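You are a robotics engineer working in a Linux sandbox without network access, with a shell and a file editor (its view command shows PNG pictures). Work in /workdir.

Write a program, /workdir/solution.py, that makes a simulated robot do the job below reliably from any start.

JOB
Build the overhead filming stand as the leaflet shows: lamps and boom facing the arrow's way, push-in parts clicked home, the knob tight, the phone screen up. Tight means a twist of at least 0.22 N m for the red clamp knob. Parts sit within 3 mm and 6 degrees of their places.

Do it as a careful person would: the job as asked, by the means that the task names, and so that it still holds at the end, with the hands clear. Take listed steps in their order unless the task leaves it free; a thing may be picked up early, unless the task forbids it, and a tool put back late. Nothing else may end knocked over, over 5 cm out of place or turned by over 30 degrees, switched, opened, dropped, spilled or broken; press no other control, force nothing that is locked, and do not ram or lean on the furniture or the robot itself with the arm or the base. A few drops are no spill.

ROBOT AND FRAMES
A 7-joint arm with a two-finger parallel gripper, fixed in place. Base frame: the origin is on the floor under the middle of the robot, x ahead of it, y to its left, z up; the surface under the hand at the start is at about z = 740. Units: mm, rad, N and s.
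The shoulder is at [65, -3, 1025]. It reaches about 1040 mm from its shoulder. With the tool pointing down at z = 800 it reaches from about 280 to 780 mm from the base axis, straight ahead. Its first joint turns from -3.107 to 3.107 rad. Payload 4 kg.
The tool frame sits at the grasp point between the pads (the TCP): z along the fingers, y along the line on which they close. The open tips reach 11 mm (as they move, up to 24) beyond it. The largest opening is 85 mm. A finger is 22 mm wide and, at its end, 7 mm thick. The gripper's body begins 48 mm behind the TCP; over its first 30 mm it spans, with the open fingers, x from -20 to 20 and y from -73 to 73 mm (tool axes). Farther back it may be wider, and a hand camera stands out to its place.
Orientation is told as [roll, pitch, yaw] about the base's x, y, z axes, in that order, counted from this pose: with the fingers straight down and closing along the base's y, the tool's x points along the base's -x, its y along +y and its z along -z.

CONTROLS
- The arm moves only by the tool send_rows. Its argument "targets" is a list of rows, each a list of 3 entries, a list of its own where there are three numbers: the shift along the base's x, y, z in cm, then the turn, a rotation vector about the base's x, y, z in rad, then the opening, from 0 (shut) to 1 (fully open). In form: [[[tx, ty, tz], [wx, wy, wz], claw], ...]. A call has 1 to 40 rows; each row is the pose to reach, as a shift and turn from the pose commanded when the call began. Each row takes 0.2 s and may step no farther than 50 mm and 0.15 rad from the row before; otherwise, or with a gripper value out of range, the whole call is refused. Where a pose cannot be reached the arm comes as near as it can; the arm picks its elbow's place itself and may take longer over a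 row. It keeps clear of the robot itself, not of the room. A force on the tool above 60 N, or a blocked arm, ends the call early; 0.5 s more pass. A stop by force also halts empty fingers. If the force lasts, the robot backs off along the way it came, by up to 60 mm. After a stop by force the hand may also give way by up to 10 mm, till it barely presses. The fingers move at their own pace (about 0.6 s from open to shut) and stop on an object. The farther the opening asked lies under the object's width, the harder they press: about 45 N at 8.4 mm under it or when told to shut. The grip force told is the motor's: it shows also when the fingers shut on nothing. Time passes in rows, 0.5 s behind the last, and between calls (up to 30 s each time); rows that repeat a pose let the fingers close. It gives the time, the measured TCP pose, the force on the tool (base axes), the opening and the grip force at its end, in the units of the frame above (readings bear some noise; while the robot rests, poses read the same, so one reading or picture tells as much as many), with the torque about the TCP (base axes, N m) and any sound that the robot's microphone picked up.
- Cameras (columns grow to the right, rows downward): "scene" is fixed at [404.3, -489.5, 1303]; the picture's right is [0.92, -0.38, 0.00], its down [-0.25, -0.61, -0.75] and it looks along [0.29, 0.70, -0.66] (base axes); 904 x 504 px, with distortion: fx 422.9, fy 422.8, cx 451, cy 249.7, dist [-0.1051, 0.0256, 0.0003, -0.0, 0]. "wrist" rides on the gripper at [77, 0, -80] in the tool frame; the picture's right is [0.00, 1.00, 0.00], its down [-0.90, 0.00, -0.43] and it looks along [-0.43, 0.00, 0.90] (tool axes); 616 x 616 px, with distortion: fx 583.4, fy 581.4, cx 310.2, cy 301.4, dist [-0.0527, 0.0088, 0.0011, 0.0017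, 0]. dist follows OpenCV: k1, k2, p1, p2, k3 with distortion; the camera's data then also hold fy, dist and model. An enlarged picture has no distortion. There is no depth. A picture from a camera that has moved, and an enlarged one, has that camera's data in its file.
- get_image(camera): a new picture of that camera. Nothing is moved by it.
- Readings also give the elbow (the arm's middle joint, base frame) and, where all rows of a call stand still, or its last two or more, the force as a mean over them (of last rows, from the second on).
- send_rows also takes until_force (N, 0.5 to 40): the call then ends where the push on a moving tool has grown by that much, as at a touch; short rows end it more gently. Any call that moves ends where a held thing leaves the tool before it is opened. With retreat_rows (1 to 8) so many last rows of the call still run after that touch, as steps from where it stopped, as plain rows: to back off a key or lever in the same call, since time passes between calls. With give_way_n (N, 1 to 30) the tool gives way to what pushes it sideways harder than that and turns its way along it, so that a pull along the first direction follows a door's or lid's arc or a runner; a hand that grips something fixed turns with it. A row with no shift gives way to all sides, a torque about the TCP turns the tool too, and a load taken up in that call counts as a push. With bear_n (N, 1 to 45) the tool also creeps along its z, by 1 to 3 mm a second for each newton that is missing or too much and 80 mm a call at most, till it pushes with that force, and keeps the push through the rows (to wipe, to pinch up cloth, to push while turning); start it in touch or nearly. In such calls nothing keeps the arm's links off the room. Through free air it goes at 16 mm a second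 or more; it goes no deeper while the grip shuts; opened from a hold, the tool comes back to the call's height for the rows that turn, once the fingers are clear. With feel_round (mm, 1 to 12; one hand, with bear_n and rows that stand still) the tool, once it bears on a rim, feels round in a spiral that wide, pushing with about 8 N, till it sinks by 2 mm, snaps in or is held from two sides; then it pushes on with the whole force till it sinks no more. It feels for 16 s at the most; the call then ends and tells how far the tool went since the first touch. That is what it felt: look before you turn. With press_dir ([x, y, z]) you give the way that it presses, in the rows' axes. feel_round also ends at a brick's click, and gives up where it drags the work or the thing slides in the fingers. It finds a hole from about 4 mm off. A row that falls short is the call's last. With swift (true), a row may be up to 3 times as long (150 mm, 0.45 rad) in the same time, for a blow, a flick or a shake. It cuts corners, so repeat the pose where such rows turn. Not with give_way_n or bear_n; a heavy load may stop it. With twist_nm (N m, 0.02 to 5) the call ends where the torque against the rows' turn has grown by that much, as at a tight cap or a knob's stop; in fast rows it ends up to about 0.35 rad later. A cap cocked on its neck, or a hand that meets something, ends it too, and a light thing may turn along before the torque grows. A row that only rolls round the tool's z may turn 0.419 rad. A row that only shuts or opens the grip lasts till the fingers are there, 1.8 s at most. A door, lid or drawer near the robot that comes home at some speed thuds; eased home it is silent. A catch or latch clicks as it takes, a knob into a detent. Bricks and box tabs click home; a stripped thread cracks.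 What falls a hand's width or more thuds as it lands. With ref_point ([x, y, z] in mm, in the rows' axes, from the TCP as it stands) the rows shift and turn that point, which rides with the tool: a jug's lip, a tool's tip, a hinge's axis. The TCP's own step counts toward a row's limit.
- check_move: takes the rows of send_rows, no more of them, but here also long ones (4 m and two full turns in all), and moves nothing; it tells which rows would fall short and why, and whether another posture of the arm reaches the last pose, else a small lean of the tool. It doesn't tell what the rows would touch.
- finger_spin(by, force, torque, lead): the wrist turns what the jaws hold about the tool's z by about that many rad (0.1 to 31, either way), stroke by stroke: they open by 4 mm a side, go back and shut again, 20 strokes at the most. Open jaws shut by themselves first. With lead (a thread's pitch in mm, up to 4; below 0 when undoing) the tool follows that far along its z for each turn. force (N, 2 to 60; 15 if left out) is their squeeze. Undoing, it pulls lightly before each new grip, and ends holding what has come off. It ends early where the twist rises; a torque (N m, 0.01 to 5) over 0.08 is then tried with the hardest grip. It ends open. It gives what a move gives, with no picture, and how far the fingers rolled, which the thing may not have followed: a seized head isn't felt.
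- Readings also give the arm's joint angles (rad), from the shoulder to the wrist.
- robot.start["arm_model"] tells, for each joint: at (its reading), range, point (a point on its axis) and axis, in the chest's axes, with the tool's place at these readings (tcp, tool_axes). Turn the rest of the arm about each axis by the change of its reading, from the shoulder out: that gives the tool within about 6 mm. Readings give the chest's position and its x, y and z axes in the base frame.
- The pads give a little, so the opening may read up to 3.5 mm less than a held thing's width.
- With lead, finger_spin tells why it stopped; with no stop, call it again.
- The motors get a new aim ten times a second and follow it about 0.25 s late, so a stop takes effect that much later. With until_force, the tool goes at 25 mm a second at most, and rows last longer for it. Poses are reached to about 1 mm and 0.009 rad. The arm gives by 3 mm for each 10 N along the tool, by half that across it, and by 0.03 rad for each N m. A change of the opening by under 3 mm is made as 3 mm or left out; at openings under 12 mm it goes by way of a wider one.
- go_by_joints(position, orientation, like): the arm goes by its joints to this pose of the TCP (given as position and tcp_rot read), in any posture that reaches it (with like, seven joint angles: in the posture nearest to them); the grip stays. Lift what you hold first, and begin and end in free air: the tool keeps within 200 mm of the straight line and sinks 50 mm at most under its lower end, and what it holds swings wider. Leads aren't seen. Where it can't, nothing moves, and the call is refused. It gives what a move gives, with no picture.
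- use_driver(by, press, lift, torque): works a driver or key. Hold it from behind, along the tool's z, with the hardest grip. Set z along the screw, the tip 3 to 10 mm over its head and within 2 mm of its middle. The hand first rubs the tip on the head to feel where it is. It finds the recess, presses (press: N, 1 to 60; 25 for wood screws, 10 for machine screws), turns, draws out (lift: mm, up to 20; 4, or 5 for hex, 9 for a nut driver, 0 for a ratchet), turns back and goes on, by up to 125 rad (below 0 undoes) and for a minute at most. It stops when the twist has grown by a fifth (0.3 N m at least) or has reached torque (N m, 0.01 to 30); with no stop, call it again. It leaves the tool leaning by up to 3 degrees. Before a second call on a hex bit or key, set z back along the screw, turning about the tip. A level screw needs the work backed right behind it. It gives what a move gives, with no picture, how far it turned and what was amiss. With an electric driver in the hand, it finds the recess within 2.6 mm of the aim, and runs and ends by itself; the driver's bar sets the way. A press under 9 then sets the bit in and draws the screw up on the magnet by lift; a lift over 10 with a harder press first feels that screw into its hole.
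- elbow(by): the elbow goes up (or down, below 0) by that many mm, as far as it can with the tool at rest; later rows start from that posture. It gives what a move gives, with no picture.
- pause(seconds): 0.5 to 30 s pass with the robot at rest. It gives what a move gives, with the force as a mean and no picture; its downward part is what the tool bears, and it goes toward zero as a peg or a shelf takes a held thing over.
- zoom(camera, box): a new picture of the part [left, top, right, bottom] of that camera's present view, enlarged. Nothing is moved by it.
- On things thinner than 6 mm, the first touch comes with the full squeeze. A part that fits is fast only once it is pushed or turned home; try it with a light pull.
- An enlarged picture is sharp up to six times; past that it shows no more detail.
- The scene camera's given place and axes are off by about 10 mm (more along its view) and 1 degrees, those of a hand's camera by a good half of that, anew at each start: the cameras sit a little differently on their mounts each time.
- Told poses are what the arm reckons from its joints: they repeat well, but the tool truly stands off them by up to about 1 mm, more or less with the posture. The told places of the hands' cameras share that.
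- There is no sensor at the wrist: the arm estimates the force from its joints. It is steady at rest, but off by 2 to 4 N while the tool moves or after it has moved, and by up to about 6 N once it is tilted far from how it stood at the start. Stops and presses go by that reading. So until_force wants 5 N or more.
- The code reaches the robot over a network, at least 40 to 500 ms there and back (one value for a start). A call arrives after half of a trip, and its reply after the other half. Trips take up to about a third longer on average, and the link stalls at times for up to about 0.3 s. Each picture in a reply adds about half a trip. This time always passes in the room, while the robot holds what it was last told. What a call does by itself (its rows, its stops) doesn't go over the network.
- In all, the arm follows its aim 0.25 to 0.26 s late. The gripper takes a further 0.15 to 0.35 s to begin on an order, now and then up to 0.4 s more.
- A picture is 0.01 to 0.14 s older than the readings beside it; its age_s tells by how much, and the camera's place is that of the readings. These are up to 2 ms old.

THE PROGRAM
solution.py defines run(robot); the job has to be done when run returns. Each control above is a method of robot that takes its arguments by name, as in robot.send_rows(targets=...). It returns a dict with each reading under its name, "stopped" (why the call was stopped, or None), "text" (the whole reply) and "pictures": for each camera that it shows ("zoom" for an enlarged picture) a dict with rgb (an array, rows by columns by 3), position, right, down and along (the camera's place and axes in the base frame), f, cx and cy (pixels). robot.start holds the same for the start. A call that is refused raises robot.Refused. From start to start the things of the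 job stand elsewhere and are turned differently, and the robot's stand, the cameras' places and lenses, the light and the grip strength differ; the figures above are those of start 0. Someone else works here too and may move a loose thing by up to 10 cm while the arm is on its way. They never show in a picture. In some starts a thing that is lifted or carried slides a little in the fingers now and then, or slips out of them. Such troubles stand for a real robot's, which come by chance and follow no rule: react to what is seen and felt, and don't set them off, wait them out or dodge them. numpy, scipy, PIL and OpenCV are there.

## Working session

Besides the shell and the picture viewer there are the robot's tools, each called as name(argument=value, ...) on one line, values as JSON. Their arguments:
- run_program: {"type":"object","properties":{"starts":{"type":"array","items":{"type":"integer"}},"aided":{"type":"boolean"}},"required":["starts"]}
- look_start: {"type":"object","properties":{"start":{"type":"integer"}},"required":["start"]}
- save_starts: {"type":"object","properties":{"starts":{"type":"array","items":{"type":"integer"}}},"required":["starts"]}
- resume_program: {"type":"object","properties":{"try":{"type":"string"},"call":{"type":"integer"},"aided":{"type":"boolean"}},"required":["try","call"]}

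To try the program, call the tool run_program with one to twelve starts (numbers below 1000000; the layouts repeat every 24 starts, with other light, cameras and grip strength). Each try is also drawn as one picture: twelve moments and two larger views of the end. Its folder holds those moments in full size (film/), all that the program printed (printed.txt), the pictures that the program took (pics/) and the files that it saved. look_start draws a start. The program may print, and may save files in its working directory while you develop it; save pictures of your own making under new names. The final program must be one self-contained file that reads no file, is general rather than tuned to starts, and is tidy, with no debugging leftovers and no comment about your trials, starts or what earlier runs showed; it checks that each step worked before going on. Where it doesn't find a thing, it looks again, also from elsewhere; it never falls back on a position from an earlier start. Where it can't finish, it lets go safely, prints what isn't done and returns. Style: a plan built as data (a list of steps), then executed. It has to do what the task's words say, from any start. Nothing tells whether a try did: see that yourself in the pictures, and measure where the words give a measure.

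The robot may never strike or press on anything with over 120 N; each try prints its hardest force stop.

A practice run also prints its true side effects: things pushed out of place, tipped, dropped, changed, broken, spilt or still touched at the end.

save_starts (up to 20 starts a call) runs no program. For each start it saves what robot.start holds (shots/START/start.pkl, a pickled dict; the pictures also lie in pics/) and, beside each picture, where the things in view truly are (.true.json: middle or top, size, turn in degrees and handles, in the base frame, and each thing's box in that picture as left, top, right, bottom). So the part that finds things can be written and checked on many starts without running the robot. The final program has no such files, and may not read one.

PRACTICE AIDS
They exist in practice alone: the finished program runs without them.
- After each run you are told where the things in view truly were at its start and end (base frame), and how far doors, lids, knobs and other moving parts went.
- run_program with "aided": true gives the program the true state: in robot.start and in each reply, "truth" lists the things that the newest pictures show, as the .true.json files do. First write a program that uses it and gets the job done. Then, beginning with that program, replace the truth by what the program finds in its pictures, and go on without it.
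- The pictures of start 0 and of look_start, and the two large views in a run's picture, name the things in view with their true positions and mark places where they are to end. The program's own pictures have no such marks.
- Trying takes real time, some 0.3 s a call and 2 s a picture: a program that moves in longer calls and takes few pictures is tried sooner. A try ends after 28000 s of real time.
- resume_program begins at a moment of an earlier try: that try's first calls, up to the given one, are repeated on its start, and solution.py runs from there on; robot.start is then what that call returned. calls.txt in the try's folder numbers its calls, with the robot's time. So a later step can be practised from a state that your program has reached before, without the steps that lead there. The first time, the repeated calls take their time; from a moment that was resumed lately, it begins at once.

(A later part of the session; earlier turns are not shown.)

```bash
cd /workdir; cat src/j_job.py
```

```text
# ---------------------------------------------------------------- the job

@dataclass(frozen=True)
class Step:
    """Puts a part at a seat in the frame of an earlier step's part.

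    The part goes depth mm in. The hand leaves it short mm above the seat, and finish names what takes it home.
    """
    name: str
    kind: str
    host: str
    seat: tuple
    depth: float
    finish: str = None
    short: float = 0.0


PLAN = [
    Step("microphone", "microphone", "foot", (-40, -43, 13), 12, "press"),
    Step("left lamp", "lamp", "foot", (44, 45, 13), 12, "press"),
    Step("right lamp", "lamp", "foot", (44, -45, 13), 12, "press"),
    Step("column", "column", "foot", (8, 0, 12), 28, "press"),
    Step("boom", "boom", "column", (0, 0, 141), 26),
    Step("knob", "knob", "column", (0, 0, 161), 6.5, "screw", 5.5),
    Step("lower weight", "weight", "boom", (PIN, 0, 20), 34),
    Step("upper weight", "weight", "boom", (PIN, 0, 34), 20),
    Step("cradle", "cradle", "boom", (SLOT, 0, 8), 12, "press", 4.5),
    Step("phone", "phone", "cradle", (0, 0, 17), 6.5),
]
ATTEMPTS = 5
AWKWARD = 1.3
TOPS = {"microphone": 84, "lamp": 92, "column": 167.5, "knob": 14, "cradle": 17}
PUSHES = (13, 17, 21, 25, 29, 33, 38)
THREAD_PITCH = 1.25
SNUG, TIGHT = 0.12, 0.32
STRONG_DOUBT = 1.3
PRELOAD = 3.0


def alike(kind, seat):
    """The poses that are as right for a part as its seat."""
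    return [seat @ spin(angle) for angle in round_about(FOLDS[kind] or 12)]


def misfit(kind, seat, T):
    """How far a part's pose is off its seat: sideways and upwards in mm, and in rad."""
    D = inverse(seat) @ T
    yaw = wrap(FOLDS[kind] * heading(D[:3, 0])) / max(FOLDS[kind], 1)
    return length(D[:2, 3]), D[2, 3], float(np.hypot(yaw, length(swing(UP, D[:3, 2]))))


class Builder:
    """Carries out steps. stand holds the parts that are at their seats, by their steps' names."""

    def __init__(self, scout):
        self.scout, self.arm, self.bench, self.planner = scout, scout.arm, scout.bench, scout.planner
        self.stand = {"foot": self.bench.foot}
        self.checked, self.parked = {}, set()
        self.grasp = None

    def seat(self, step):
        return self.stand[step.host].pose @ pose(step.seat)

    def perches(self, step):
        """Places round a seat and above it where a part that slips on its way in may come to rest."""
        return [apply(self.seat(step), (x, y, z)) for x, y in rect(TILE, TILE) for z in np.arange(0, step.depth + 8, 6)]

    # ------------------------------------------------------------ taking and leaving

    def close_on(self, part, grasp):
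        """Looks once more from close by, then closes the fingers on a part."""
        arm, self.grasp = self.arm, grasp
        arm.opening = grasp.opening
        self.planner.go(backed(part.pose @ grasp.grip, BACK_OFF))
        view = arm.look()
        T, worth = self.bench.refit(part, part.pose, [view], FINE[:-1], (np.eye(3), (1, 1, 0.5, 0.01, 0.01, 0.03)))
        note("before grasp", part, T, worth, [view])
        if worth < 0.8 * LEAST_MERIT:
            raise Trouble(f"the {part.kind} is not where it was")
        part.pose = T
        if arm.line(part.pose @ grasp.grip, until_force=10):
            raise Trouble("the hand met something")
        arm.open_to(0)
        if not grasp.hold.width - 4 < arm.gap < max(grasp.widest, grasp.hold.width) + 2.5 + 15 * grasp.skew:
            raise Trouble(f"the fingers closed to {arm.gap} mm on the {part.kind}")
        arm.load, arm.width, arm.grip = part, grasp.hold.width, grasp.held

    def take(self, part, grasp):
        self.close_on(part, grasp)
        self.arm.line(shifted(self.arm.aim, LIFT * UP))

    def measure(self, host=None, doubt=1.07):
        """Fits the held part and its host in one picture; tells if that worked.

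        The part is taken to have slid in the fingers, or to have swung in them, only if that fits
        the picture better; for a swing, by the factor doubt.
        """
        arm, bench, part = self.arm, self.bench, self.arm.load
        view = arm.look(apply(arm.aim @ inverse(arm.grip), part.shape.corners), 22)
        tool = view.hand[0][1]

        def best(guesses, reaches, slide, swing):
            slack = tool[:3, :3], (slide, 0.7, slide, 0.01, swing, 0.015)
            return max((bench.refit(part, guess, [view], reaches, slack) for guess in guesses), key=second)

        part.pose = tool @ inverse(arm.grip)
        T, worth = best([part.pose], FINE, 1, 0.015)
        slid = best([shifted(T, by * unit(tool[:3, 2] - UP)) for by in range(-4, 21, 4)], (4, 3, *FINE), 4, 0.015)
        T, worth = slid if slid[1] > 1.07 * worth else (T, worth)
        swung = best([turned(T, by * tool[:3, 1], tool[:3, 3]) for by in (0, 0.12, -0.12, 0.3, -0.3)], (4, 3, *FINE), 3, 0.15)
        end_hidden = part.kind in TALL and part.shape.hides(apply(inverse(T), view.pose[:3, 3]), 8.2 * np.c_[disc(2, 8), np.ones(8)]).all()
        T, worth = swung if swung[1] > (STRONG_DOUBT if end_hidden else doubt) * worth else (T, worth)
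        note("in hand", part, T, worth, [view])
        if worth < 0.7 * LEAST_MERIT:
            return False
        part.pose, arm.grip = T, inverse(T) @ tool
        if host:
            T, worth = bench.refit(host, host.pose, [view], FINE, (np.eye(3), (1, 1, 0.3, 0.001, 0.001, 0.004)))
            note("host", host, T, worth, [view])
            host.pose = T if worth > 0.7 * LEAST_MERIT else host.pose
        return True

    def let_go(self):
        arm = self.arm
        arm.load.pose, arm.load = arm.tool @ inverse(arm.grip), None
        arm.open_to(arm.gap + 14)
        arm.line(backed(arm.aim, BACK_OFF))

    def set_down(self, seat):
        """Puts the held part down on the table."""
        arm = self.arm
        self.planner.go(shifted(seat @ arm.grip, HOVER * UP))
        if not self.grasp.skew:
            self.measure()
        if not arm.line(shifted(seat @ arm.grip, 6 * UP), until_force=7):
            arm.line(shifted(seat @ arm.grip, -4 * UP), step=3, until_force=6)
        self.let_go()

    def park(self, part, most=np.inf):
        """Moves a part to an open spot, if that costs less than most."""
        grasp = self.planner.parking(part, most)
        note("park", part.kind, grasp)
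        if grasp:
            self.take(part, grasp)
            self.set_down(grasp.seat)
            self.parked.add(part)
        return grasp

    # ------------------------------------------------------------ looking ahead

    def later_cost(self, part, steps):
        """What taking a part will cost once the steps before its own have made the stand bigger."""
        future = copy.copy(self.bench)
        last = max(k for k, step in enumerate(steps) if step.kind == part.kind)
        gone = {step.kind for step in steps[:last]} - {part.kind}
        future.parts = [other for other in self.bench.parts if other.fitted or other.kind not in gone]
        poses = {name: other.pose for name, other in self.stand.items()}
        for step in steps[:last]:
            poses[step.name] = poses[step.host] @ pose(step.seat)
            future.parts.append(Part(step.kind, poses[step.name], True))
        step = steps[last]
        seats = alike(part.kind, poses[step.host] @ pose(step.seat))
        grasp = Planner(self.arm, future).grasp(part, seats, step.depth, step.short, 3 * AWKWARD)
        return grasp.cost if grasp else np.inf

    def clear_ahead(self, steps):
        """Parks the parts that the growing stand would keep the hand from."""
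        for part in self.bench.loose():
            if part.kind in (*TALL, steps[0].kind) or part.pose is None:
                continue
            if part in self.checked and length(self.checked[part] - part.middle) < 6:
                continue
            cost = self.later_cost(part, steps)
            note("ahead", part.kind, cost)
            if cost > AWKWARD and self.planner.parking(part, cost - 0.5):
                while part.pose is not None and not self.scout.locate(part):
                    pass
                if part.pose is None:
                    continue
                cost = self.later_cost(part, steps)
                if cost > AWKWARD:
                    self.park(part, min(cost - 0.5, 2 * AWKWARD))
                    continue
            if cost <= AWKWARD:
                self.checked[part] = part.middle

    # ------------------------------------------------------------ putting a part in

    def choose(self, step):
        """A part for the step and a grasp that takes it to its seat, after parking it if need be."""
        for _ in range(6):
            if not self.bench.loose(step.kind):
                self.scout.seek(None, self.perches(step))
            if not self.bench.loose(step.kind):
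                raise Trouble(f"no {step.kind} was found")
            if not all(part.pose is not None and self.scout.locate(part) for part in self.bench.loose(step.kind)):
                continue
            choices = [(part, self.planner.grasp(part, alike(step.kind, self.seat(step)), step.depth, step.short))
                       for part in self.bench.loose(step.kind)]
            part, grasp = min(choices, key=lambda choice: choice[1].cost if choice[1] else np.inf)
            note("grasp", grasp)
            if not grasp:
                if not any(self.park(part) for part, _ in choices):
                    break
            elif grasp.cost < 2 * AWKWARD or part in self.parked or not self.park(part, grasp.cost - AWKWARD):
                turn = inverse(self.seat(step)) @ grasp.seat
                part.pose, grasp.grip, grasp.held = part.pose @ inverse(turn), turn @ grasp.grip, turn @ grasp.held
                return part, grasp
        raise Trouble(f"no way to take the {step.kind}")

    def insert(self, step):
        """Lines the held part up over its seat and slides it in, feeling for the hole if it stays on the rim."""
        arm, part, host = self.arm, self.arm.load, self.stand[step.host]

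        def above(height):
            return shifted(self.seat(step) @ arm.grip, height * UP)

        def height():
            return arm.tool[2, 3] - above(0)[2, 3]

        pressed = step.finish == "press"
        rim = step.short + (max(3, (step.depth - step.short) / 2) if pressed else 3)
        over = above(step.depth + HOVER)
        self.planner.go(over if step.host == "foot" else over @ pose((0, 35, 0)))
        for spiral in (4, 5, 7):
            if not self.measure(host):
                raise Trouble(f"the {step.kind} is not seen in the hand")
            arm.line(above(step.depth + HOVER))
            arm.line(above(step.depth + 4), until_force=7)
            self.measure(host, STRONG_DOUBT)
            arm.line(above(step.depth + 2), until_force=7)
            arm.line(above(step.short - 2), step=5, until_force=7)
            note("lowered", height())
            if height() > rim:
                arm.bear(12, 5, feel_round=spiral)
                arm.line(arm.tool)
                note("felt", height())
            self.measure(host, STRONG_DOUBT)
            aside, up, turn = misfit(step.kind, self.seat(step), part.pose)
            note("misfit", aside, up, turn)
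            if up < rim + 0.5 and aside < 2 + 6 * pressed and turn < 0.1 + 0.1 * pressed:
                return
            arm.line(shifted(arm.aim, (step.depth - up + HOVER) * UP))
        raise Trouble(f"the {step.kind} did not go in")

    def push(self, part, way=-UP):
        """Pushes on a part's top with the shut finger tips, harder and harder until something clicks."""
        arm, snaps = self.arm, self.arm.snaps
        touch = self.planner.touch(apply(part.pose, (0, 0, TOPS[part.kind])))
        way = unit(way - SPLAY * unit(touch[:3, 3] * [1, 1, 0]))
        arm.open_to(0)
        self.planner.go(shifted(touch, 25 * UP))
        arm.look()
        arm.line(shifted(touch, 5 * UP), until_force=7)
        arm.line(shifted(touch, -7 * UP), step=4, until_force=7)
        for force in PUSHES:
            if arm.snaps == snaps:
                arm.bear(force, 12, way)
                note("pressed", force, arm.tool[2, 3] - touch[2, 3], arm.snaps, arm.pops)
        arm.line(shifted(arm.aim, (touch[2, 3] + 40 - arm.aim[2, 3]) * UP))
        arm.open_to(OPEN)

    def clicked(self):
        """Whether all the push-in parts of the stand are home."""
        return self.arm.snaps - self.arm.pops >= sum(step.finish == "press" for step in PLAN if step.name in self.stand)

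    def secure(self):
        """Pushes the column home again if work on the boom has levered it out."""
        if not self.clicked() and "column" in self.stand:
            self.push(self.stand.get("knob", self.stand["column"]))
        return self.clicked()

    def press(self, step, part):
        """Clicks a part home. On the boom the push slants towards the column, to spare that some of the leverage."""
        if not self.clicked():
            self.push(part, -UP - 0.2 * (step.host == "boom") * self.seat(step)[:3, 0])
        if not self.secure():
            self.stand.pop(step.name).fitted = False
            raise Trouble(f"the {part.kind} did not click")

    def screw(self, step, part):
        """Turns the knob down in half turns, leaning on it so that the column stays in its socket.

        The torque reading wanders while the arm moves, but its fall as the fingers open is the true twist.
        """
        arm, seat = self.arm, self.seat(step)
        axis, at_ease = seat[:3, 3], []

        def roll(angle, sink, stride, **options):
            start, count = arm.aim, int(abs(angle) / stride) + 1
            return arm.send([shifted(turned(start, angle * u * UP, axis), -sink * u * UP)
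                             for u in np.arange(1, count + 1) / count], **options)

        def torque():
            return arm.reading["ft_torque"][2]

        def twist():
            return torque() - np.median(at_ease or [0.1])

        def lean():
            arm.line(shifted(arm.aim, (level - PRELOAD - arm.aim[2, 3]) * UP))

        def tighten():
            twists = [0, 0]
            while len(twists) < 17 and min(twists[-2:]) < TIGHT + 0.04 and (len(twists) < 6 or max(twists[-2:]) > 0.15):
                roll(-0.04, 0, 0.015)
                twists.append(twist())
                note("twist", twists[-1])

        if not arm.load:
            grasp = self.planner.grasp(part, [part.pose], 0)
            if not grasp:
                raise Trouble("no way to take the knob")
            self.close_on(part, grasp)
        arm.load, level, held = None, arm.tool[2, 3], 0.0
        for _ in range(26):
            lean()
            if held > SNUG:
                tighten()
            else:
                angle = np.clip(arm.reading["joint angles"][6] + 2.2, 0.1, PI)
                stopped = roll(-angle, THREAD_PITCH * angle / (2 * PI), 0.09, twist_nm=0.22)
                level = max(level - THREAD_PITCH * angle / (2 * PI), (seat @ arm.grip)[2, 3])
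                if stopped or twist() > 0.17:
                    lean()
                    tighten()
            if abs(arm.gap - arm.width) > 4:
                break
            held = torque()
            arm.open_to(arm.width + 12)
            held -= torque()
            at_ease.append(torque())
            note("stroke", held, arm.pops, arm.tool[:3, 3] - (seat @ arm.grip)[:3, 3], arm.reading["wrist_force"], arm.gap)
            if held > TIGHT:
                arm.line(backed(arm.aim, BACK_OFF))
                return
            arm.line(shifted(arm.aim, np.r_[axis[:2], level] - arm.aim[:3, 3]))
            roll(np.round((1.5 - arm.reading["joint angles"][6]) / (PI / 6)) * PI / 6, 0, 0.3)
            arm.open_to(0)
        raise Trouble("the knob did not get tight")

    # ------------------------------------------------------------ a whole step

    def confirm(self, step, part, slack=0.0):
        """Looks whether a part sits at its seat. If it does not, it counts as loose again."""
        seat = self.seat(step)
        if not FOLDS[step.kind] and part.pose is not None:
            seat = seat @ spin(heading((inverse(seat) @ part.pose)[:3, 0]))
        part.pose = T = self.scout.inspect(part, seat)
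        if T is not None:
            aside, up, turn = misfit(step.kind, self.seat(step), T)
            note("result", aside, up, turn)
        part.fitted = T is not None and aside < 2.5 and abs(up) < 2.5 + slack and turn < 0.09
        if part.fitted:
            part.pose = T if slack or step.kind in ("boom", "cradle") else halfway(T, seat)
            self.stand[step.name] = part
        else:
            self.stand.pop(step.name, None)
        return part.fitted

    def perform(self, steps):
        step = steps[0]
        if step.name not in self.stand:
            self.clear_ahead(steps)
            part, grasp = self.choose(step)
            self.take(part, grasp)
            self.insert(step)
            self.stand[step.name], part.fitted = part, True
            if step.finish != "screw":
                self.let_go()
        part = self.stand[step.name]
        if step.finish:
            getattr(self, step.finish)(step, part)
        if not self.secure():
            raise Trouble("the column is not home")
        if not self.confirm(step, part):
            raise Trouble(f"the {step.name} is not in its place")

    def recover(self, step):
        """Frees the hand after a trouble, and looks what has become of the part."""
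        arm, place = self.arm, self.arm.tool[:3, 3]
        part = arm.load or self.stand.get(step.name)
        arm.width = 0
        arm.send([arm.aim] * 4)
        if arm.load and not part.fitted and arm.gap > 4:
            arm.width = arm.gap
            arm.line(shifted(arm.aim, (step.depth + LIFT) * UP), until_force=15)
            self.grasp.held = arm.grip
            seat = self.planner.placing(part, self.grasp, self.planner.rests(part, self.grasp, self.planner.open_spots(part)), 0, 0)[1]
            if seat is None:
                raise Trouble(f"no place to put the {part.kind} down")
            return self.set_down(seat)
        arm.load = None
        if arm.opening < arm.gap + 5:
            arm.open_to(arm.gap + 14)
        arm.line(backed(arm.aim, BACK_OFF), until_force=15)
        arm.open_to(OPEN)
        if part and not part.fitted:
            part.pose = None
        part = part or next((lost for lost in self.bench.missing() if lost.kind == step.kind), None)
        if part and part.kind == step.kind:
            self.confirm(step, part, step.short + 2)
        if self.bench.missing():
            self.scout.seek(place, self.perches(step))

    def attempt(self, action, *arguments):
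        try:
            action(*arguments)
            return True
        except (Trouble, self.arm.robot.Refused) as trouble:
            print(f"trouble: {trouble}")
            return False

    def build(self, steps):
        """Works through the steps; gives those that are not done."""
        for k, step in enumerate(steps):
            note("STEP", PLAN.index(step))
            for _ in range(ATTEMPTS):
                if self.attempt(self.perform, steps[k:]):
                    break
                if not any(self.attempt(self.recover, step) for _ in range(3)):
                    return steps[k:]
            else:
                return steps[k:]
        return []

    def withdraw(self):
        """Sets down what the hand may still hold, right where it is, and takes the hand away."""
        arm = self.arm
        if arm.load:
            arm.width = 0
            arm.line(shifted(arm.aim, -300 * UP), until_force=7)
            self.let_go()
        arm.open_to(OPEN)
        self.planner.go(self.planner.vantage(apply(self.bench.foot.pose, (0, 0, 100)), 450, -0.3, 0.5))


def run(robot):
    left = PLAN
    try:
        builder = Builder(Scout(Arm(robot)))
        left = builder.build(PLAN)
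        builder.withdraw()
    except (Trouble, robot.Refused) as trouble:
        print(f"trouble: {trouble}")
    print("not done: " + ", ".join(step.name for step in left) if left else "the stand is built")
```

```bash
cd /workdir; cat src/f_arm.py src/g_bench.py src/i_scout.py
```

```text
# ---------------------------------------------------------------- the arm

UPPER_ARM, FOREARM = 420.8, 314.4
LONGEST_REACH, SHORTEST_REACH = 730.0, 300.0
WRIST_BEND = 1.98
GIVE = 0.6  # mm that the commanded pose runs ahead of the tool for each N of a push
SPLAY = 0.17  # the share of a downward push by which the arm also pushes away from its base


def tool_pose(reading):
    T = pose(reading["position"])
    T[:3, :3] = Rotation.from_euler("xyz", reading["tcp_rot"]).as_matrix() @ DOWN[:3, :3]
    return T


def lean_and_yaw(T):
    """The tool's turn as a lean of its z from straight down, after a turn about the vertical."""
    lean = swing(-UP, T[:3, 2])
    return lean, heading(-(pose(turn=-lean) @ T)[:3, 0])


def leaning(position, lean, yaw):
    return pose(position, lean) @ spin(yaw) @ DOWN


def between(A, B, extra_turns=0, step=40.0, turn=0.13):
    """Poses from A (left out) to B. The way bends round the robot, and may add full turns of yaw."""
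    (lean_a, yaw_a), (lean_b, yaw_b) = lean_and_yaw(A), lean_and_yaw(B)
    a, b = A[:3, 3], B[:3, 3]
    yaw = wrap(yaw_b - yaw_a) + 2 * PI * extra_turns
    sweep = wrap(heading(b) - heading(a))
    sweep *= abs(sweep) > 0.3
    end = apply(spin(-sweep), b)
    count = int(max((length(end - a) + abs(sweep) * 800) / step, (abs(yaw) + length(lean_b - lean_a)) / turn)) + 1
    return [leaning(apply(spin(u * sweep), a + u * (end - a)), lean_a + u * (lean_b - lean_a), yaw_a + u * yaw)
            for u in np.arange(1, count + 1) / count]


class Arm:
    """The robot's controls, in terms of tool poses.

    aim is the commanded pose, load the held part, grip the tool's pose in that part's frame, width the
    opening at which it was taken; snaps and pops count the push fits that were heard to go home and to let go.
    """

    def __init__(self, robot):
        self.robot = robot
        self.reading = robot.start
        self.aim = tool_pose(robot.start)
        self.opening = OPEN
        self.load = self.grip = None
        self.width = self.snaps = self.pops = 0
        self.mount = np.eye(4)
        self.lens = View(robot.start["pictures"]["wrist"])
        chest = np.array(robot.start["chest position"], float)
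        self.shoulder = chest + np.array(robot.start["arm_model"]["point"][0]) * [1, 1, 0]

    @property
    def tool(self):
        return tool_pose(self.reading)

    @property
    def gap(self):
        return self.reading["finger_gap"]

    def posture(self, T):
        """Wrist, elbow and spare reach in mm for a tool pose, with the elbow straight up."""
        wrist = T[:3, 3] - WRIST * T[:3, 2]
        far = length(wrist - self.shoulder)
        out = (wrist - self.shoulder) / far
        along = min((far ** 2 + UPPER_ARM ** 2 - FOREARM ** 2) / (2 * far), UPPER_ARM)
        elbow = self.shoulder + along * out + np.sqrt(UPPER_ARM ** 2 - along ** 2) * unit(UP - out[2] * out)
        bend = np.arccos(np.clip(unit(wrist - elbow) @ T[:3, 2], -1, 1))
        return wrist, elbow, min(LONGEST_REACH - far, far - SHORTEST_REACH, (WRIST_BEND - bend) * 150)

    def spare(self, T):
        return self.posture(T)[2]

    def roll(self, T):
        """About the last joint's angle at a tool pose."""
        wrist, elbow, _ = self.posture(T)
        side = unit(np.cross(UP, wrist - self.shoulder))
        side = pose(turn=swing(unit(wrist - elbow), T[:3, 2]))[:3, :3] @ side
        return np.arctan2(side @ T[:3, 0], -side @ T[:3, 1])

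    def rows(self, poses, start):
        rows, last = [], np.zeros(3)
        for T in poses:
            turn = turn_between(start, T)
            last = min((turn + 2 * PI * k * unit(turn) for k in (0, -1, 1)), key=lambda w: length(w - last))
            rows.append([((T[:3, 3] - start[:3, 3]) / 10).tolist(), last.tolist(), self.opening / OPEN])
        return rows

    def listen(self, reply):
        heard = " ".join(re.findall(r"heard:.*", reply["text"]))
        self.snaps += heard.count("snap")
        self.pops += heard.count("pop")
        return reply

    def send(self, poses, **options):
        """Sends rows and keeps track of the commanded pose; gives the reason if they were stopped."""
        reading = self.reading = self.listen(self.robot.send_rows(targets=self.rows(poses, self.aim), **options))
        self.aim = self.tool if reading["stopped"] or "out of reach" in reading["text"] else poses[-1]
        if self.load and (self.gap < self.width - 6 or "left the tool" in reading["text"]):
            self.width = 0
            raise Trouble(f"the {self.load.kind} slipped")
        return reading["stopped"]

    def unwind(self):
        """Turns the first joint towards the tool if it stands reversed, which would keep the arm from part of the table."""
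        bearing, angles = heading(self.aim[:3, 3]), self.reading["joint angles"]
        for reach, roll in itertools.product((450, 380), np.copysign(2, angles[6]) * np.array([1, -1])):
            if abs(self.reading["joint angles"][0] - bearing) > PI / 2:
                with suppress(self.robot.Refused):
                    self.reading = self.robot.go_by_joints(
                        position=apply(spin(bearing), (reach, 0, 1100)).tolist(),
                        orientation=[0, 0, float(wrap(bearing + roll + PI))], like=[bearing, 0.3, 0, 1.4, 0, 1.45, float(roll)])
                    self.aim = self.tool

    def raise_elbow(self):
        """Brings the elbow back up, as turning the tool makes it wander to the side."""
        for _ in range(4):
            height = self.reading["elbow"][2]
            sag = self.posture(self.aim)[1][2] - height
            if sag > 45:
                self.reading = self.listen(self.robot.elbow(by=float(sag)))
            if self.reading["elbow"][2] < height + 10:
                break

    def follow(self, poses):
        """Moves through free air; tells whether the arm got there."""
        poses = [*poses, poses[-1]]
        for first in range(0, len(poses), 20):
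            some = poses[first:first + 20]
            self.raise_elbow()
            if self.send(some):
                raise Trouble(f"a move was stopped: {self.reading['stopped']}")
            if self.aim is not some[-1] and not self.near(some[-1], 8, 0.015):
                break
        if not self.near(poses[-1], 2.5, 0.03) and self.near(poses[-1], 30, 0.2):
            self.aim = self.tool
            self.line(poses[-1], until_force=10)
        return self.near(poses[-1], 4, 0.04)

    def near(self, T, far, angle):
        return length((self.tool - T)[:3, 3]) < far and length(turn_between(self.tool, T)) < angle

    def line(self, goal, step=20.0, **options):
        """Moves straight to a pose; gives the reason if it is stopped."""
        return self.send([*between(self.aim, goal, step=step, turn=0.08), goal], **options)

    def open_to(self, opening):
        self.opening = min(opening, OPEN)
        self.send([self.aim] * 3)

    def bear(self, force, rows, way=-UP, **options):
        """Pushes with a force, which lasts till the next move."""
        if not self.send([self.aim] * rows, bear_n=force, press_dir=way.tolist(), **options):
            self.aim = shifted(self.tool, GIVE * max(0, self.reading["wrist_force"][2]) * way)

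    def turns_to(self, poses):
        """How many full turns must be added to a way to keep the last joint in its range."""
        angles = self.reading["joint angles"]
        now = angles[6] + wrap(self.roll(self.aim) - angles[6])
        end = now + np.unwrap([self.roll(T) for T in (self.aim, *poses)])[-1] - self.roll(self.aim)
        return -int(np.round(end / (2 * PI)))

    def view(self, picture):
        """A picture from the wrist camera. Its pose tells the tool's more finely than the readings do."""
        tool = camera_pose(picture) @ inverse(CAMERA)
        self.aim = halfway(self.aim, tool)
        return View(picture, self.mount, [(finger_shape(round(self.gap)), tool)])

    def look(self, points=None, margin=8.0):
        """A picture from the wrist camera, enlarged to the points if any are given."""
        if points is None:
            return self.view(self.listen(self.robot.get_image(camera="wrist"))["pictures"]["wrist"])
        self.lens.told, self.lens.mount = self.aim @ CAMERA, self.mount
        pixels, depth = self.lens.project(points)
        size = np.array(self.lens.rgb.shape[1::-1])
        low, high = pixels.min(0).clip(0, size), pixels.max(0).clip(0, size)
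        half = (high - low).max() / 2 + margin * self.lens.K[0, 0] / np.median(depth)
        half = np.clip(half, size.min() / 11, size.min() / 2)
        middle = ((low + high) / 2).clip(half, size - half)
        box = [int(v) for v in np.r_[middle - half, middle + half]]
        return self.view(self.listen(self.robot.zoom(camera="wrist", box=box))["pictures"]["zoom"])


def viewing(target, distance, bearing, slant):
    """The tool pose from which the camera looks at a point along a bearing, slant off the vertical."""
    T = spin(bearing) @ pose(turn=(0, CAMERA_PITCH - slant, 0)) @ DOWN
    sight = apply(spin(bearing), (np.sin(slant), 0, -np.cos(slant)))
    return shifted(T, target - distance * sight - T[:3, :3] @ CAMERA[:3, 3])


# ---------------------------------------------------------------- what is on the bench

KIT = ("cradle", "boom", "phone", "knob", "weight", "weight", "lamp", "lamp", "column", "microphone")
RESTS = ([0], [PI / 2, PI], np.radians([12, 24, 36, 48, 60, 72, 81, 99]))
LEAST_MERIT, GOOD_MERIT = 0.42, 0.5
COARSE, FINE = (5, 3, 2, 1.2, 0.8), (2, 1.2, 0.7, 0.4, 0.25)


@dataclass(eq=False)
class Part:
    kind: str
    pose: np.ndarray = None
    fitted: bool = False

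    @property
    def shape(self):
        return SHAPES[self.kind]

    @property
    def middle(self):
        return apply(self.pose, self.shape.middle)


def merit(shape, T, views, others):
    """How well the views bear out a pose: above LEAST_MERIT the thing is there."""
    shares, seen = np.array([agreement(shape, T, [view], others) for view in views] or [(0, 0)]).T
    coloured, shown = colouring(shape, T, views, others)
    enough = np.sort(seen)[-2:].mean() / (3 * shape.radius)
    return shares @ seen / max(seen.sum(), 1e-6) * min(1.0, enough) * min(1.0, coloured / shown / 0.7)


def level(T):
    """The rotation vector that stands the nearest of a pose's axes upright."""
    axis = T[:3, np.abs(T[2, :3]).argmax()]
    return swing(axis * np.sign(axis[2]), UP)


def plain(kind, T):
    """Of the poses in which a round part looks the same, the one that has its y level and a weight's z up."""
    if kind not in ("microphone", "weight"):
        return T
    if kind == "weight" and T[2, 2] < 0:
        T = turned(T, PI * T[:3, 0], apply(T, SHAPES[kind].middle))
    return T @ spin(heading(T[2, :2]))


class Bench:
    """The foot, the leaflet and the parts, as last seen."""

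    def __init__(self, foot):
        self.board = foot
        self.leaflet = foot @ LEAFLET_PLACE
        self.foot = Part("foot", foot, True)
        self.parts = [self.foot, *(Part(kind) for kind in KIT)]

    def loose(self, kind=None):
        """The parts that are still to be fitted and whose places are known."""
        return [part for part in self.parts if part.pose is not None and not part.fitted and kind in (None, part.kind)]

    def missing(self):
        return [part for part in self.parts if part.pose is None]

    def others(self, *but):
        return [(part.shape, part.pose) for part in self.parts if part.pose is not None and part not in but]

    def things(self, *but):
        return [(BOARD, self.board), (LEAFLET, self.leaflet), *self.others(*but)]

    def obstacles(self, *but):
        easel = self.leaflet @ inverse(LEAFLET_PLACE)
        return [*self.things(*but), (TABLE, self.board), (WALL, self.board), (EASEL, easel)]

    def delicate(self, *but):
        """The things that a touch could knock over or push away."""
        return [(LEAFLET, self.leaflet), *((part.shape, part.pose) for part in self.loose() if part not in but)]

    def over(self, points, shape, margin=0):
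        local = apply(inverse(self.board), points)[:, :2]
        return ((local > shape.low[:2] - margin) & (local < shape.high[:2] + margin)).all(1)

    def ground(self, points):
        """The height of the table, the board, a holder or the foot's plate under points."""
        local = apply(inverse(self.board), points)
        height = np.full(len(local), -BOARD_THICKNESS)
        for solid in (*BOARD.solids, FOOT.solids[0]):
            local[:, 2] = solid.high[2] - 0.1
            height = np.where(solid.depth(local) > 0, np.maximum(height, solid.high[2]), height)
        return self.board[2, 3] + height

    def grounded(self, shape, T):
        """A pose raised or lowered until the shape touches the ground."""
        skin = apply(T, shape.skin)
        return shifted(T, np.quantile(self.ground(skin) - skin[:, 2], 0.99) * UP)

    def fit_leaflet(self, views):
        """Finds the leaflet, which stands somewhere behind the board."""
        slack = np.eye(3), (30, 30, 0.1, 0.0005, 0.0005, 0.1)
        fits = [fit(LEAFLET, self.board @ pose((x, y, 0)) @ LEAFLET_PLACE, views, (), (25, 18, 12, 8, 5, 3, 2, 1), slack)
                for x in range(-200, 201, 25) for y in (-15, 15)]
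        self.leaflet = max(fits, key=lambda T: agreement(LEAFLET, T, views, tolerance=1.5)[0])

    def refit(self, part, guess, views, reaches, slack=None):
        """A part's pose near a guess, and its merit."""
        shape, others = part.shape, self.things(part)
        views = [view for view in views if view.covers(apply(guess, shape.points[::10])).any()]
        T = fit(shape, guess, views, others, reaches, slack)
        return T, merit(shape, T, views, others)

    def yellowness(self, part, T, views):
        """Above 0 if the views show yellow where a pose has the lamp's face, below 0 if they show none."""
        yellow, shown = colouring(part.shape, T, views, self.things(part), ["yellow"])
        return 2 * yellow - shown

    def at_rest(self, part, guess, views, reaches=COARSE, slack=None):
        """Like refit, for a part that lies somewhere. Fronts and the knob's top are easily mistaken."""
        T, worth = self.refit(part, guess, views, reaches, slack)
        if part.kind in ("lamp", "phone"):
            T, worth = max((T, worth), self.refit(part, T @ spin(PI), views, reaches[-1:], slack),
                           key=lambda found: found[1] + self.yellowness(part, found[0], views))
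        if part.kind == "knob" and T[2, 2] < 0:
            over = self.refit(part, turned(T, PI * T[:3, 0], apply(T, (0, 0, 8.5))), views, reaches, slack)
            T, worth = max((T, 0.9 * worth), over, key=second)
        return plain(part.kind, T), worth * self.possible(part, T, 7)

    def settle(self, part, guess, views):
        """Like at_rest, but also tries the poses round about, as parallel edges can catch a fit."""
        shape = part.shape
        best = self.at_rest(part, guess, views)
        hops = np.diag([3, 3, 7, 0.2, 0.2, 0.2]) * np.r_[np.ones(3), np.full(3, min(1, 30 / shape.radius))]
        for hop in (*hops, *-hops):
            T = nudged(best[0], hop, apply(best[0], shape.middle))
            best = max(best, self.at_rest(part, T, views, (3, 1.5, 0.8)), key=second)
        T = turned(best[0], level(best[0]), apply(best[0], shape.middle))
        flat = max((self.at_rest(part, U, views, COARSE, (np.eye(3), (30, 30, 1, 0.001, 0.001, 0.7)))
                    for U in (T, self.grounded(shape, T))), key=second)
        return flat if flat[1] > 0.95 * best[1] else best

    def review(self, views):
        """Forgets the places of loose parts that the views should show well and do not."""
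        for part in self.loose():
            close = [view for view in views if length(part.middle - view.pose[:3, 3]) < 540]
            if agreement(part.shape, part.pose, close, self.things(part))[1] > 6 * part.shape.radius:
                if self.at_rest(part, part.pose, close, (3, 1.5, 0.8))[1] < 0.6 * LEAST_MERIT:
                    part.pose = None

    def tiles(self, views):
        """The middles of the squares of table that at least two of the views show."""
        ticks = np.arange(-1100, 1100, TILE)
        tiles = np.array([(x, y, self.board[2, 3]) for x in ticks for y in ticks])
        return tiles[(sum(view.covers(tiles, -60) for view in views) >= 2) & self.over(tiles, TABLE, TILE / 2)]

    def search(self, views, rests=RESTS, least=LEAST_MERIT, perches=None):
        """Looks in the views for the parts whose places are not known: upright first, then lying, then leaning.

        They are sought on the table, or else round the given perches and at their heights.
        """
        tiles, ground = (perches, lambda places: places[:, 2]) if perches else (self.tiles(views), self.ground)
        doubtful = []
        for tilts in rests:
            maps, cell = [], 4 if len(tilts) < 3 else 6
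            for part in self.missing():
                maps = maps or [edge_maps(view, self.things(), cell + 1) for view in views]
                rough = guesses(part.kind, tilts, tiles, views, maps, ground, cell)
                T, worth = self.best_fit(part, rough, views, 10 * len(tilts))
                note("found", part.kind, len(tilts), worth, T is not None and apply(T, part.shape.middle))
                part.pose = T if worth > GOOD_MERIT else None
                doubtful.append((worth, part, T))
        for worth, part, T in sorted(doubtful, key=lambda found: -found[0]):
            if worth > least and part.pose is None and self.possible(part, T, 7):
                part.pose = T

    def best_fit(self, part, rough, views, tries):
        """The best of the first few distinct guesses once they are fitted, and its merit."""
        shape, fits = part.shape, []
        ends = np.array([[0, 0, 0], [0, 0, shape.high[2]], [shape.high[0] * (part.kind == "boom"), 0, 0]])
        marks = np.array([apply(T, ends).ravel() for T in rough])
        left = np.ones(len(rough), bool)
        for _ in range(20 * tries):
            if len(fits) == tries or not left.any() or any(worth > 0.6 for _, worth in fits[:-2]):
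                break
            first = left.argmax()
            possible = self.possible(part, rough[first], 11)
            left &= np.abs(marks - marks[first]).max(1) > (12 if possible else 5)
            if possible:
                fits.append(self.at_rest(part, rough[first], views))
        T, worth = max(fits, key=second, default=(None, 0))
        return self.settle(part, T, views) if worth > 0.6 * LEAST_MERIT else (T, worth)

    def possible(self, part, T, slack):
        """Whether a part could rest at a pose: borne under its middle, not inside another thing nor behind the leaflet."""
        points, middle = apply(T, part.shape.skin), apply(T, part.shape.middle)
        if any(length(middle - apply(U, shape.middle)) < 12 for shape, U in self.others(part)):
            return False
        if (UNDER_LEAFLET.depth(apply(inverse(self.leaflet), points)[:, [1, 2, 0]]) > 0).mean() > 0.4:
            return False
        far = np.min([distances(apply(inverse(U), points), shape, slack) for shape, U in self.obstacles(part)], 0)
        touching = np.float32(points[far < slack, :2])
        return (len(touching) > 2 and far.min() > -slack
                and cv2.pointPolygonTest(cv2.convexHull(touching), tuple(middle[:2]), True) > -12)


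# ---------------------------------------------------------------- looking

FOOT_VIEWS = [(0.6, 0.85), (1.6, 0.05), (PI, 0.15), (-1.6, 0.75), (-0.5, 0.4)]
SURVEY = [(330, 90, -0.6, 0.5), (170, 110, -0.5, 0.4), (10, 110, -0.3, 0.4), (-150, 110, -0.9, 0.45),
          (-300, 110, -0.2, 0.5), (-330, -120, -0.3, 0.3), (-150, -150, -0.9, 0.3), (40, -150, -0.4, 0.15),
          (260, -120, -0.9, 0.4)]
WIDE_SURVEY = [(480, 0, -0.3, 0.5), (360, 280, -0.3, 0.7), (100, 200, -1.2, 0.6), (0, 220, 0.9, 0.7),
               (-100, 220, -0.3, 0.7), (-280, 300, -0.3, 0.7), (-450, 250, -0.3, 0.6), (-520, 0, -0.3, 0.5)]
KIT_SHAPE = Shape(FOOT.solids + BOARD.solids, 3.0)
ALL_YAWS = np.radians(np.arange(0, 360, 3))


def visit(arm, goal):
    """Moves high above the table, before anything is known of what stands on it."""
    return any(arm.follow(between(arm.aim, goal, arm.turns_to(between(arm.aim, goal)))) for _ in range(2))


def foot_guesses(arm):
    """Rough poses of the foot: from the fixed camera, then from the wrist camera all round the robot."""
    yield spot_foot(View(arm.robot.start["pictures"]["scene"]), (0, 0), 800, 6.0, ALL_YAWS, 420)[0]
    found = []
    for bearing in np.radians(np.arange(120, -121, -30)):
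        target = apply(spin(bearing), (560, 0, TABLE_HEIGHT))
        visit(arm, viewing(target, 480, bearing - 0.3, 0.5))
        found.append(spot_foot(arm.look(), target, 200, 4.0, ALL_YAWS, 110))
    yield from (T for T, _ in sorted(found, key=second, reverse=True)[:3])


def find_foot(arm):
    """The foot's pose and close views of it, which also tell how the wrist camera sits on its mount."""
    arm.unwind()
    visit(arm, shifted(arm.aim, max(0, 1040 - arm.aim[2, 3]) * UP))
    for foot in foot_guesses(arm):
        out = heading(foot[:3, 3])
        visit(arm, viewing(apply(foot, (0, 0, 20)), 420, out + 0.6, 0.55))
        foot, share = fit_foot(arm.look(), foot, 90)
        if share > 0.35:
            views = []
            for aside, slant in FOOT_VIEWS:
                visit(arm, viewing(apply(foot, (0, 0, 20)), 370 if slant < 0.6 else 430, out + aside, slant))
                views.append(arm.look(apply(foot, FOOT.corners), 15))
            return guess_mount([fit_foot(view, foot, 40)[0] for view in views], views, arm.mount), views
    raise Trouble("the foot was not found")


class Scout:
    """Keeps the bench's model up to date by looking."""

    def __init__(self, arm):
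        foot, close = find_foot(arm)
        self.arm, self.bench = arm, Bench(foot)
        self.planner = Planner(arm, self.bench)
        views = self.tour(SURVEY)
        self.bench.board = self.bench.foot.pose = calibrate(KIT_SHAPE, foot, close + views, arm.mount)
        self.bench.fit_leaflet(views)
        self.survey(views)

    def glance(self, target, distance, aside, slant, part=None):
        self.planner.head_for(self.planner.vantage(target, distance, aside, slant, part))
        return self.arm.look()

    def tour(self, stops):
        return [self.glance(apply(self.bench.board, (x, y, 20)), 450, aside, slant) for x, y, aside, slant in stops]

    def survey(self, views):
        """Searches views of the board for the missing parts, then the whole table."""
        self.bench.search(views, RESTS[:1], GOOD_MERIT)
        if self.bench.missing():
            self.bench.search(views + self.tour(WIDE_SURVEY))
        note("survey", self.bench)

    def seek(self, place=None, perches=None):
        """Looks for the missing parts round a place, then on the stand's perches, then everywhere."""
        bench, views = self.bench, []
        if place is not None:
            x, y, _ = apply(inverse(bench.board), place)
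            views = self.tour([(x + dx, min(y + dy, 220), aside, 0.5) for dx, dy, aside in
                               ((60, 40, -1.2), (-60, 40, -0.3), (-60, -60, -1.0), (60, -60, 0.5))])
            bench.review(views)
            bench.search(views, RESTS[:2], GOOD_MERIT)
            note("seek", bench)
        if bench.missing() and perches:
            above = [self.glance(np.mean(perches, 0), 380, aside, 0.55) for aside in (-1.4, -0.4, 0.6)]
            bench.search(above, RESTS, GOOD_MERIT, perches)
            note("perch", bench)
        if bench.missing():
            views += self.tour(SURVEY)
            bench.review(views)
            self.survey(views)

    def locate(self, part):
        """Fits a loose part anew from two sides and checks its neighbours; seeks what is no longer there."""
        place = part.middle
        views = [self.glance(place, 380, aside, 0.6, part) for aside in (-1.4, -0.25)]
        T, worth = self.bench.settle(part, part.pose, views)
        note("locate", part, T, worth, views)
        part.pose = T if worth > LEAST_MERIT else None
        lost = len(self.bench.missing()) - (part.pose is None)
        self.bench.review(views)
        if len(self.bench.missing()) > lost:
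            self.seek(place)
            return False
        return True

    def inspect(self, part, seat):
        """Fits a part near a seat from two sides, and with it the stand; gives its pose, or None if it is not there."""
        bench, slack = self.bench, (np.eye(3), (2, 2, 3, 0.03, 0.03, 0.1))
        yaws = (0, PI / 18, -PI / 18) if part.kind == "knob" else (0,)
        for sides, slant in (((-1.4, -0.25), 0.8), ((-0.8, 0.6), 0.6)):
            views = [self.glance(apply(seat, part.shape.middle), 300, aside, slant, part) for aside in sides]
            T, worth = max((bench.refit(part, seat @ pose((0, 0, up), (0, 0, yaw)), views, (3, *FINE), slack)
                            for up in (0, 4) for yaw in yaws), key=second)
            note("inspect", part, T, worth, views)
            if worth > LEAST_MERIT:
                break
        if part.kind == "lamp":
            T = max(T, T @ spin(PI), key=lambda U: bench.yellowness(part, U, views))
        for other in bench.parts:
            if other.fitted and other is not part and other.kind in ("boom", "cradle"):
                U, good = bench.refit(other, other.pose, views, (3, *FINE), (np.eye(3), (1.5, 1.5, 0.7, 0.02, 0.02, 0.02)))
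                note("stand", other, U, good, views)
                other.pose = U if good > LEAST_MERIT else other.pose
        return T if worth > LEAST_MERIT else None
```

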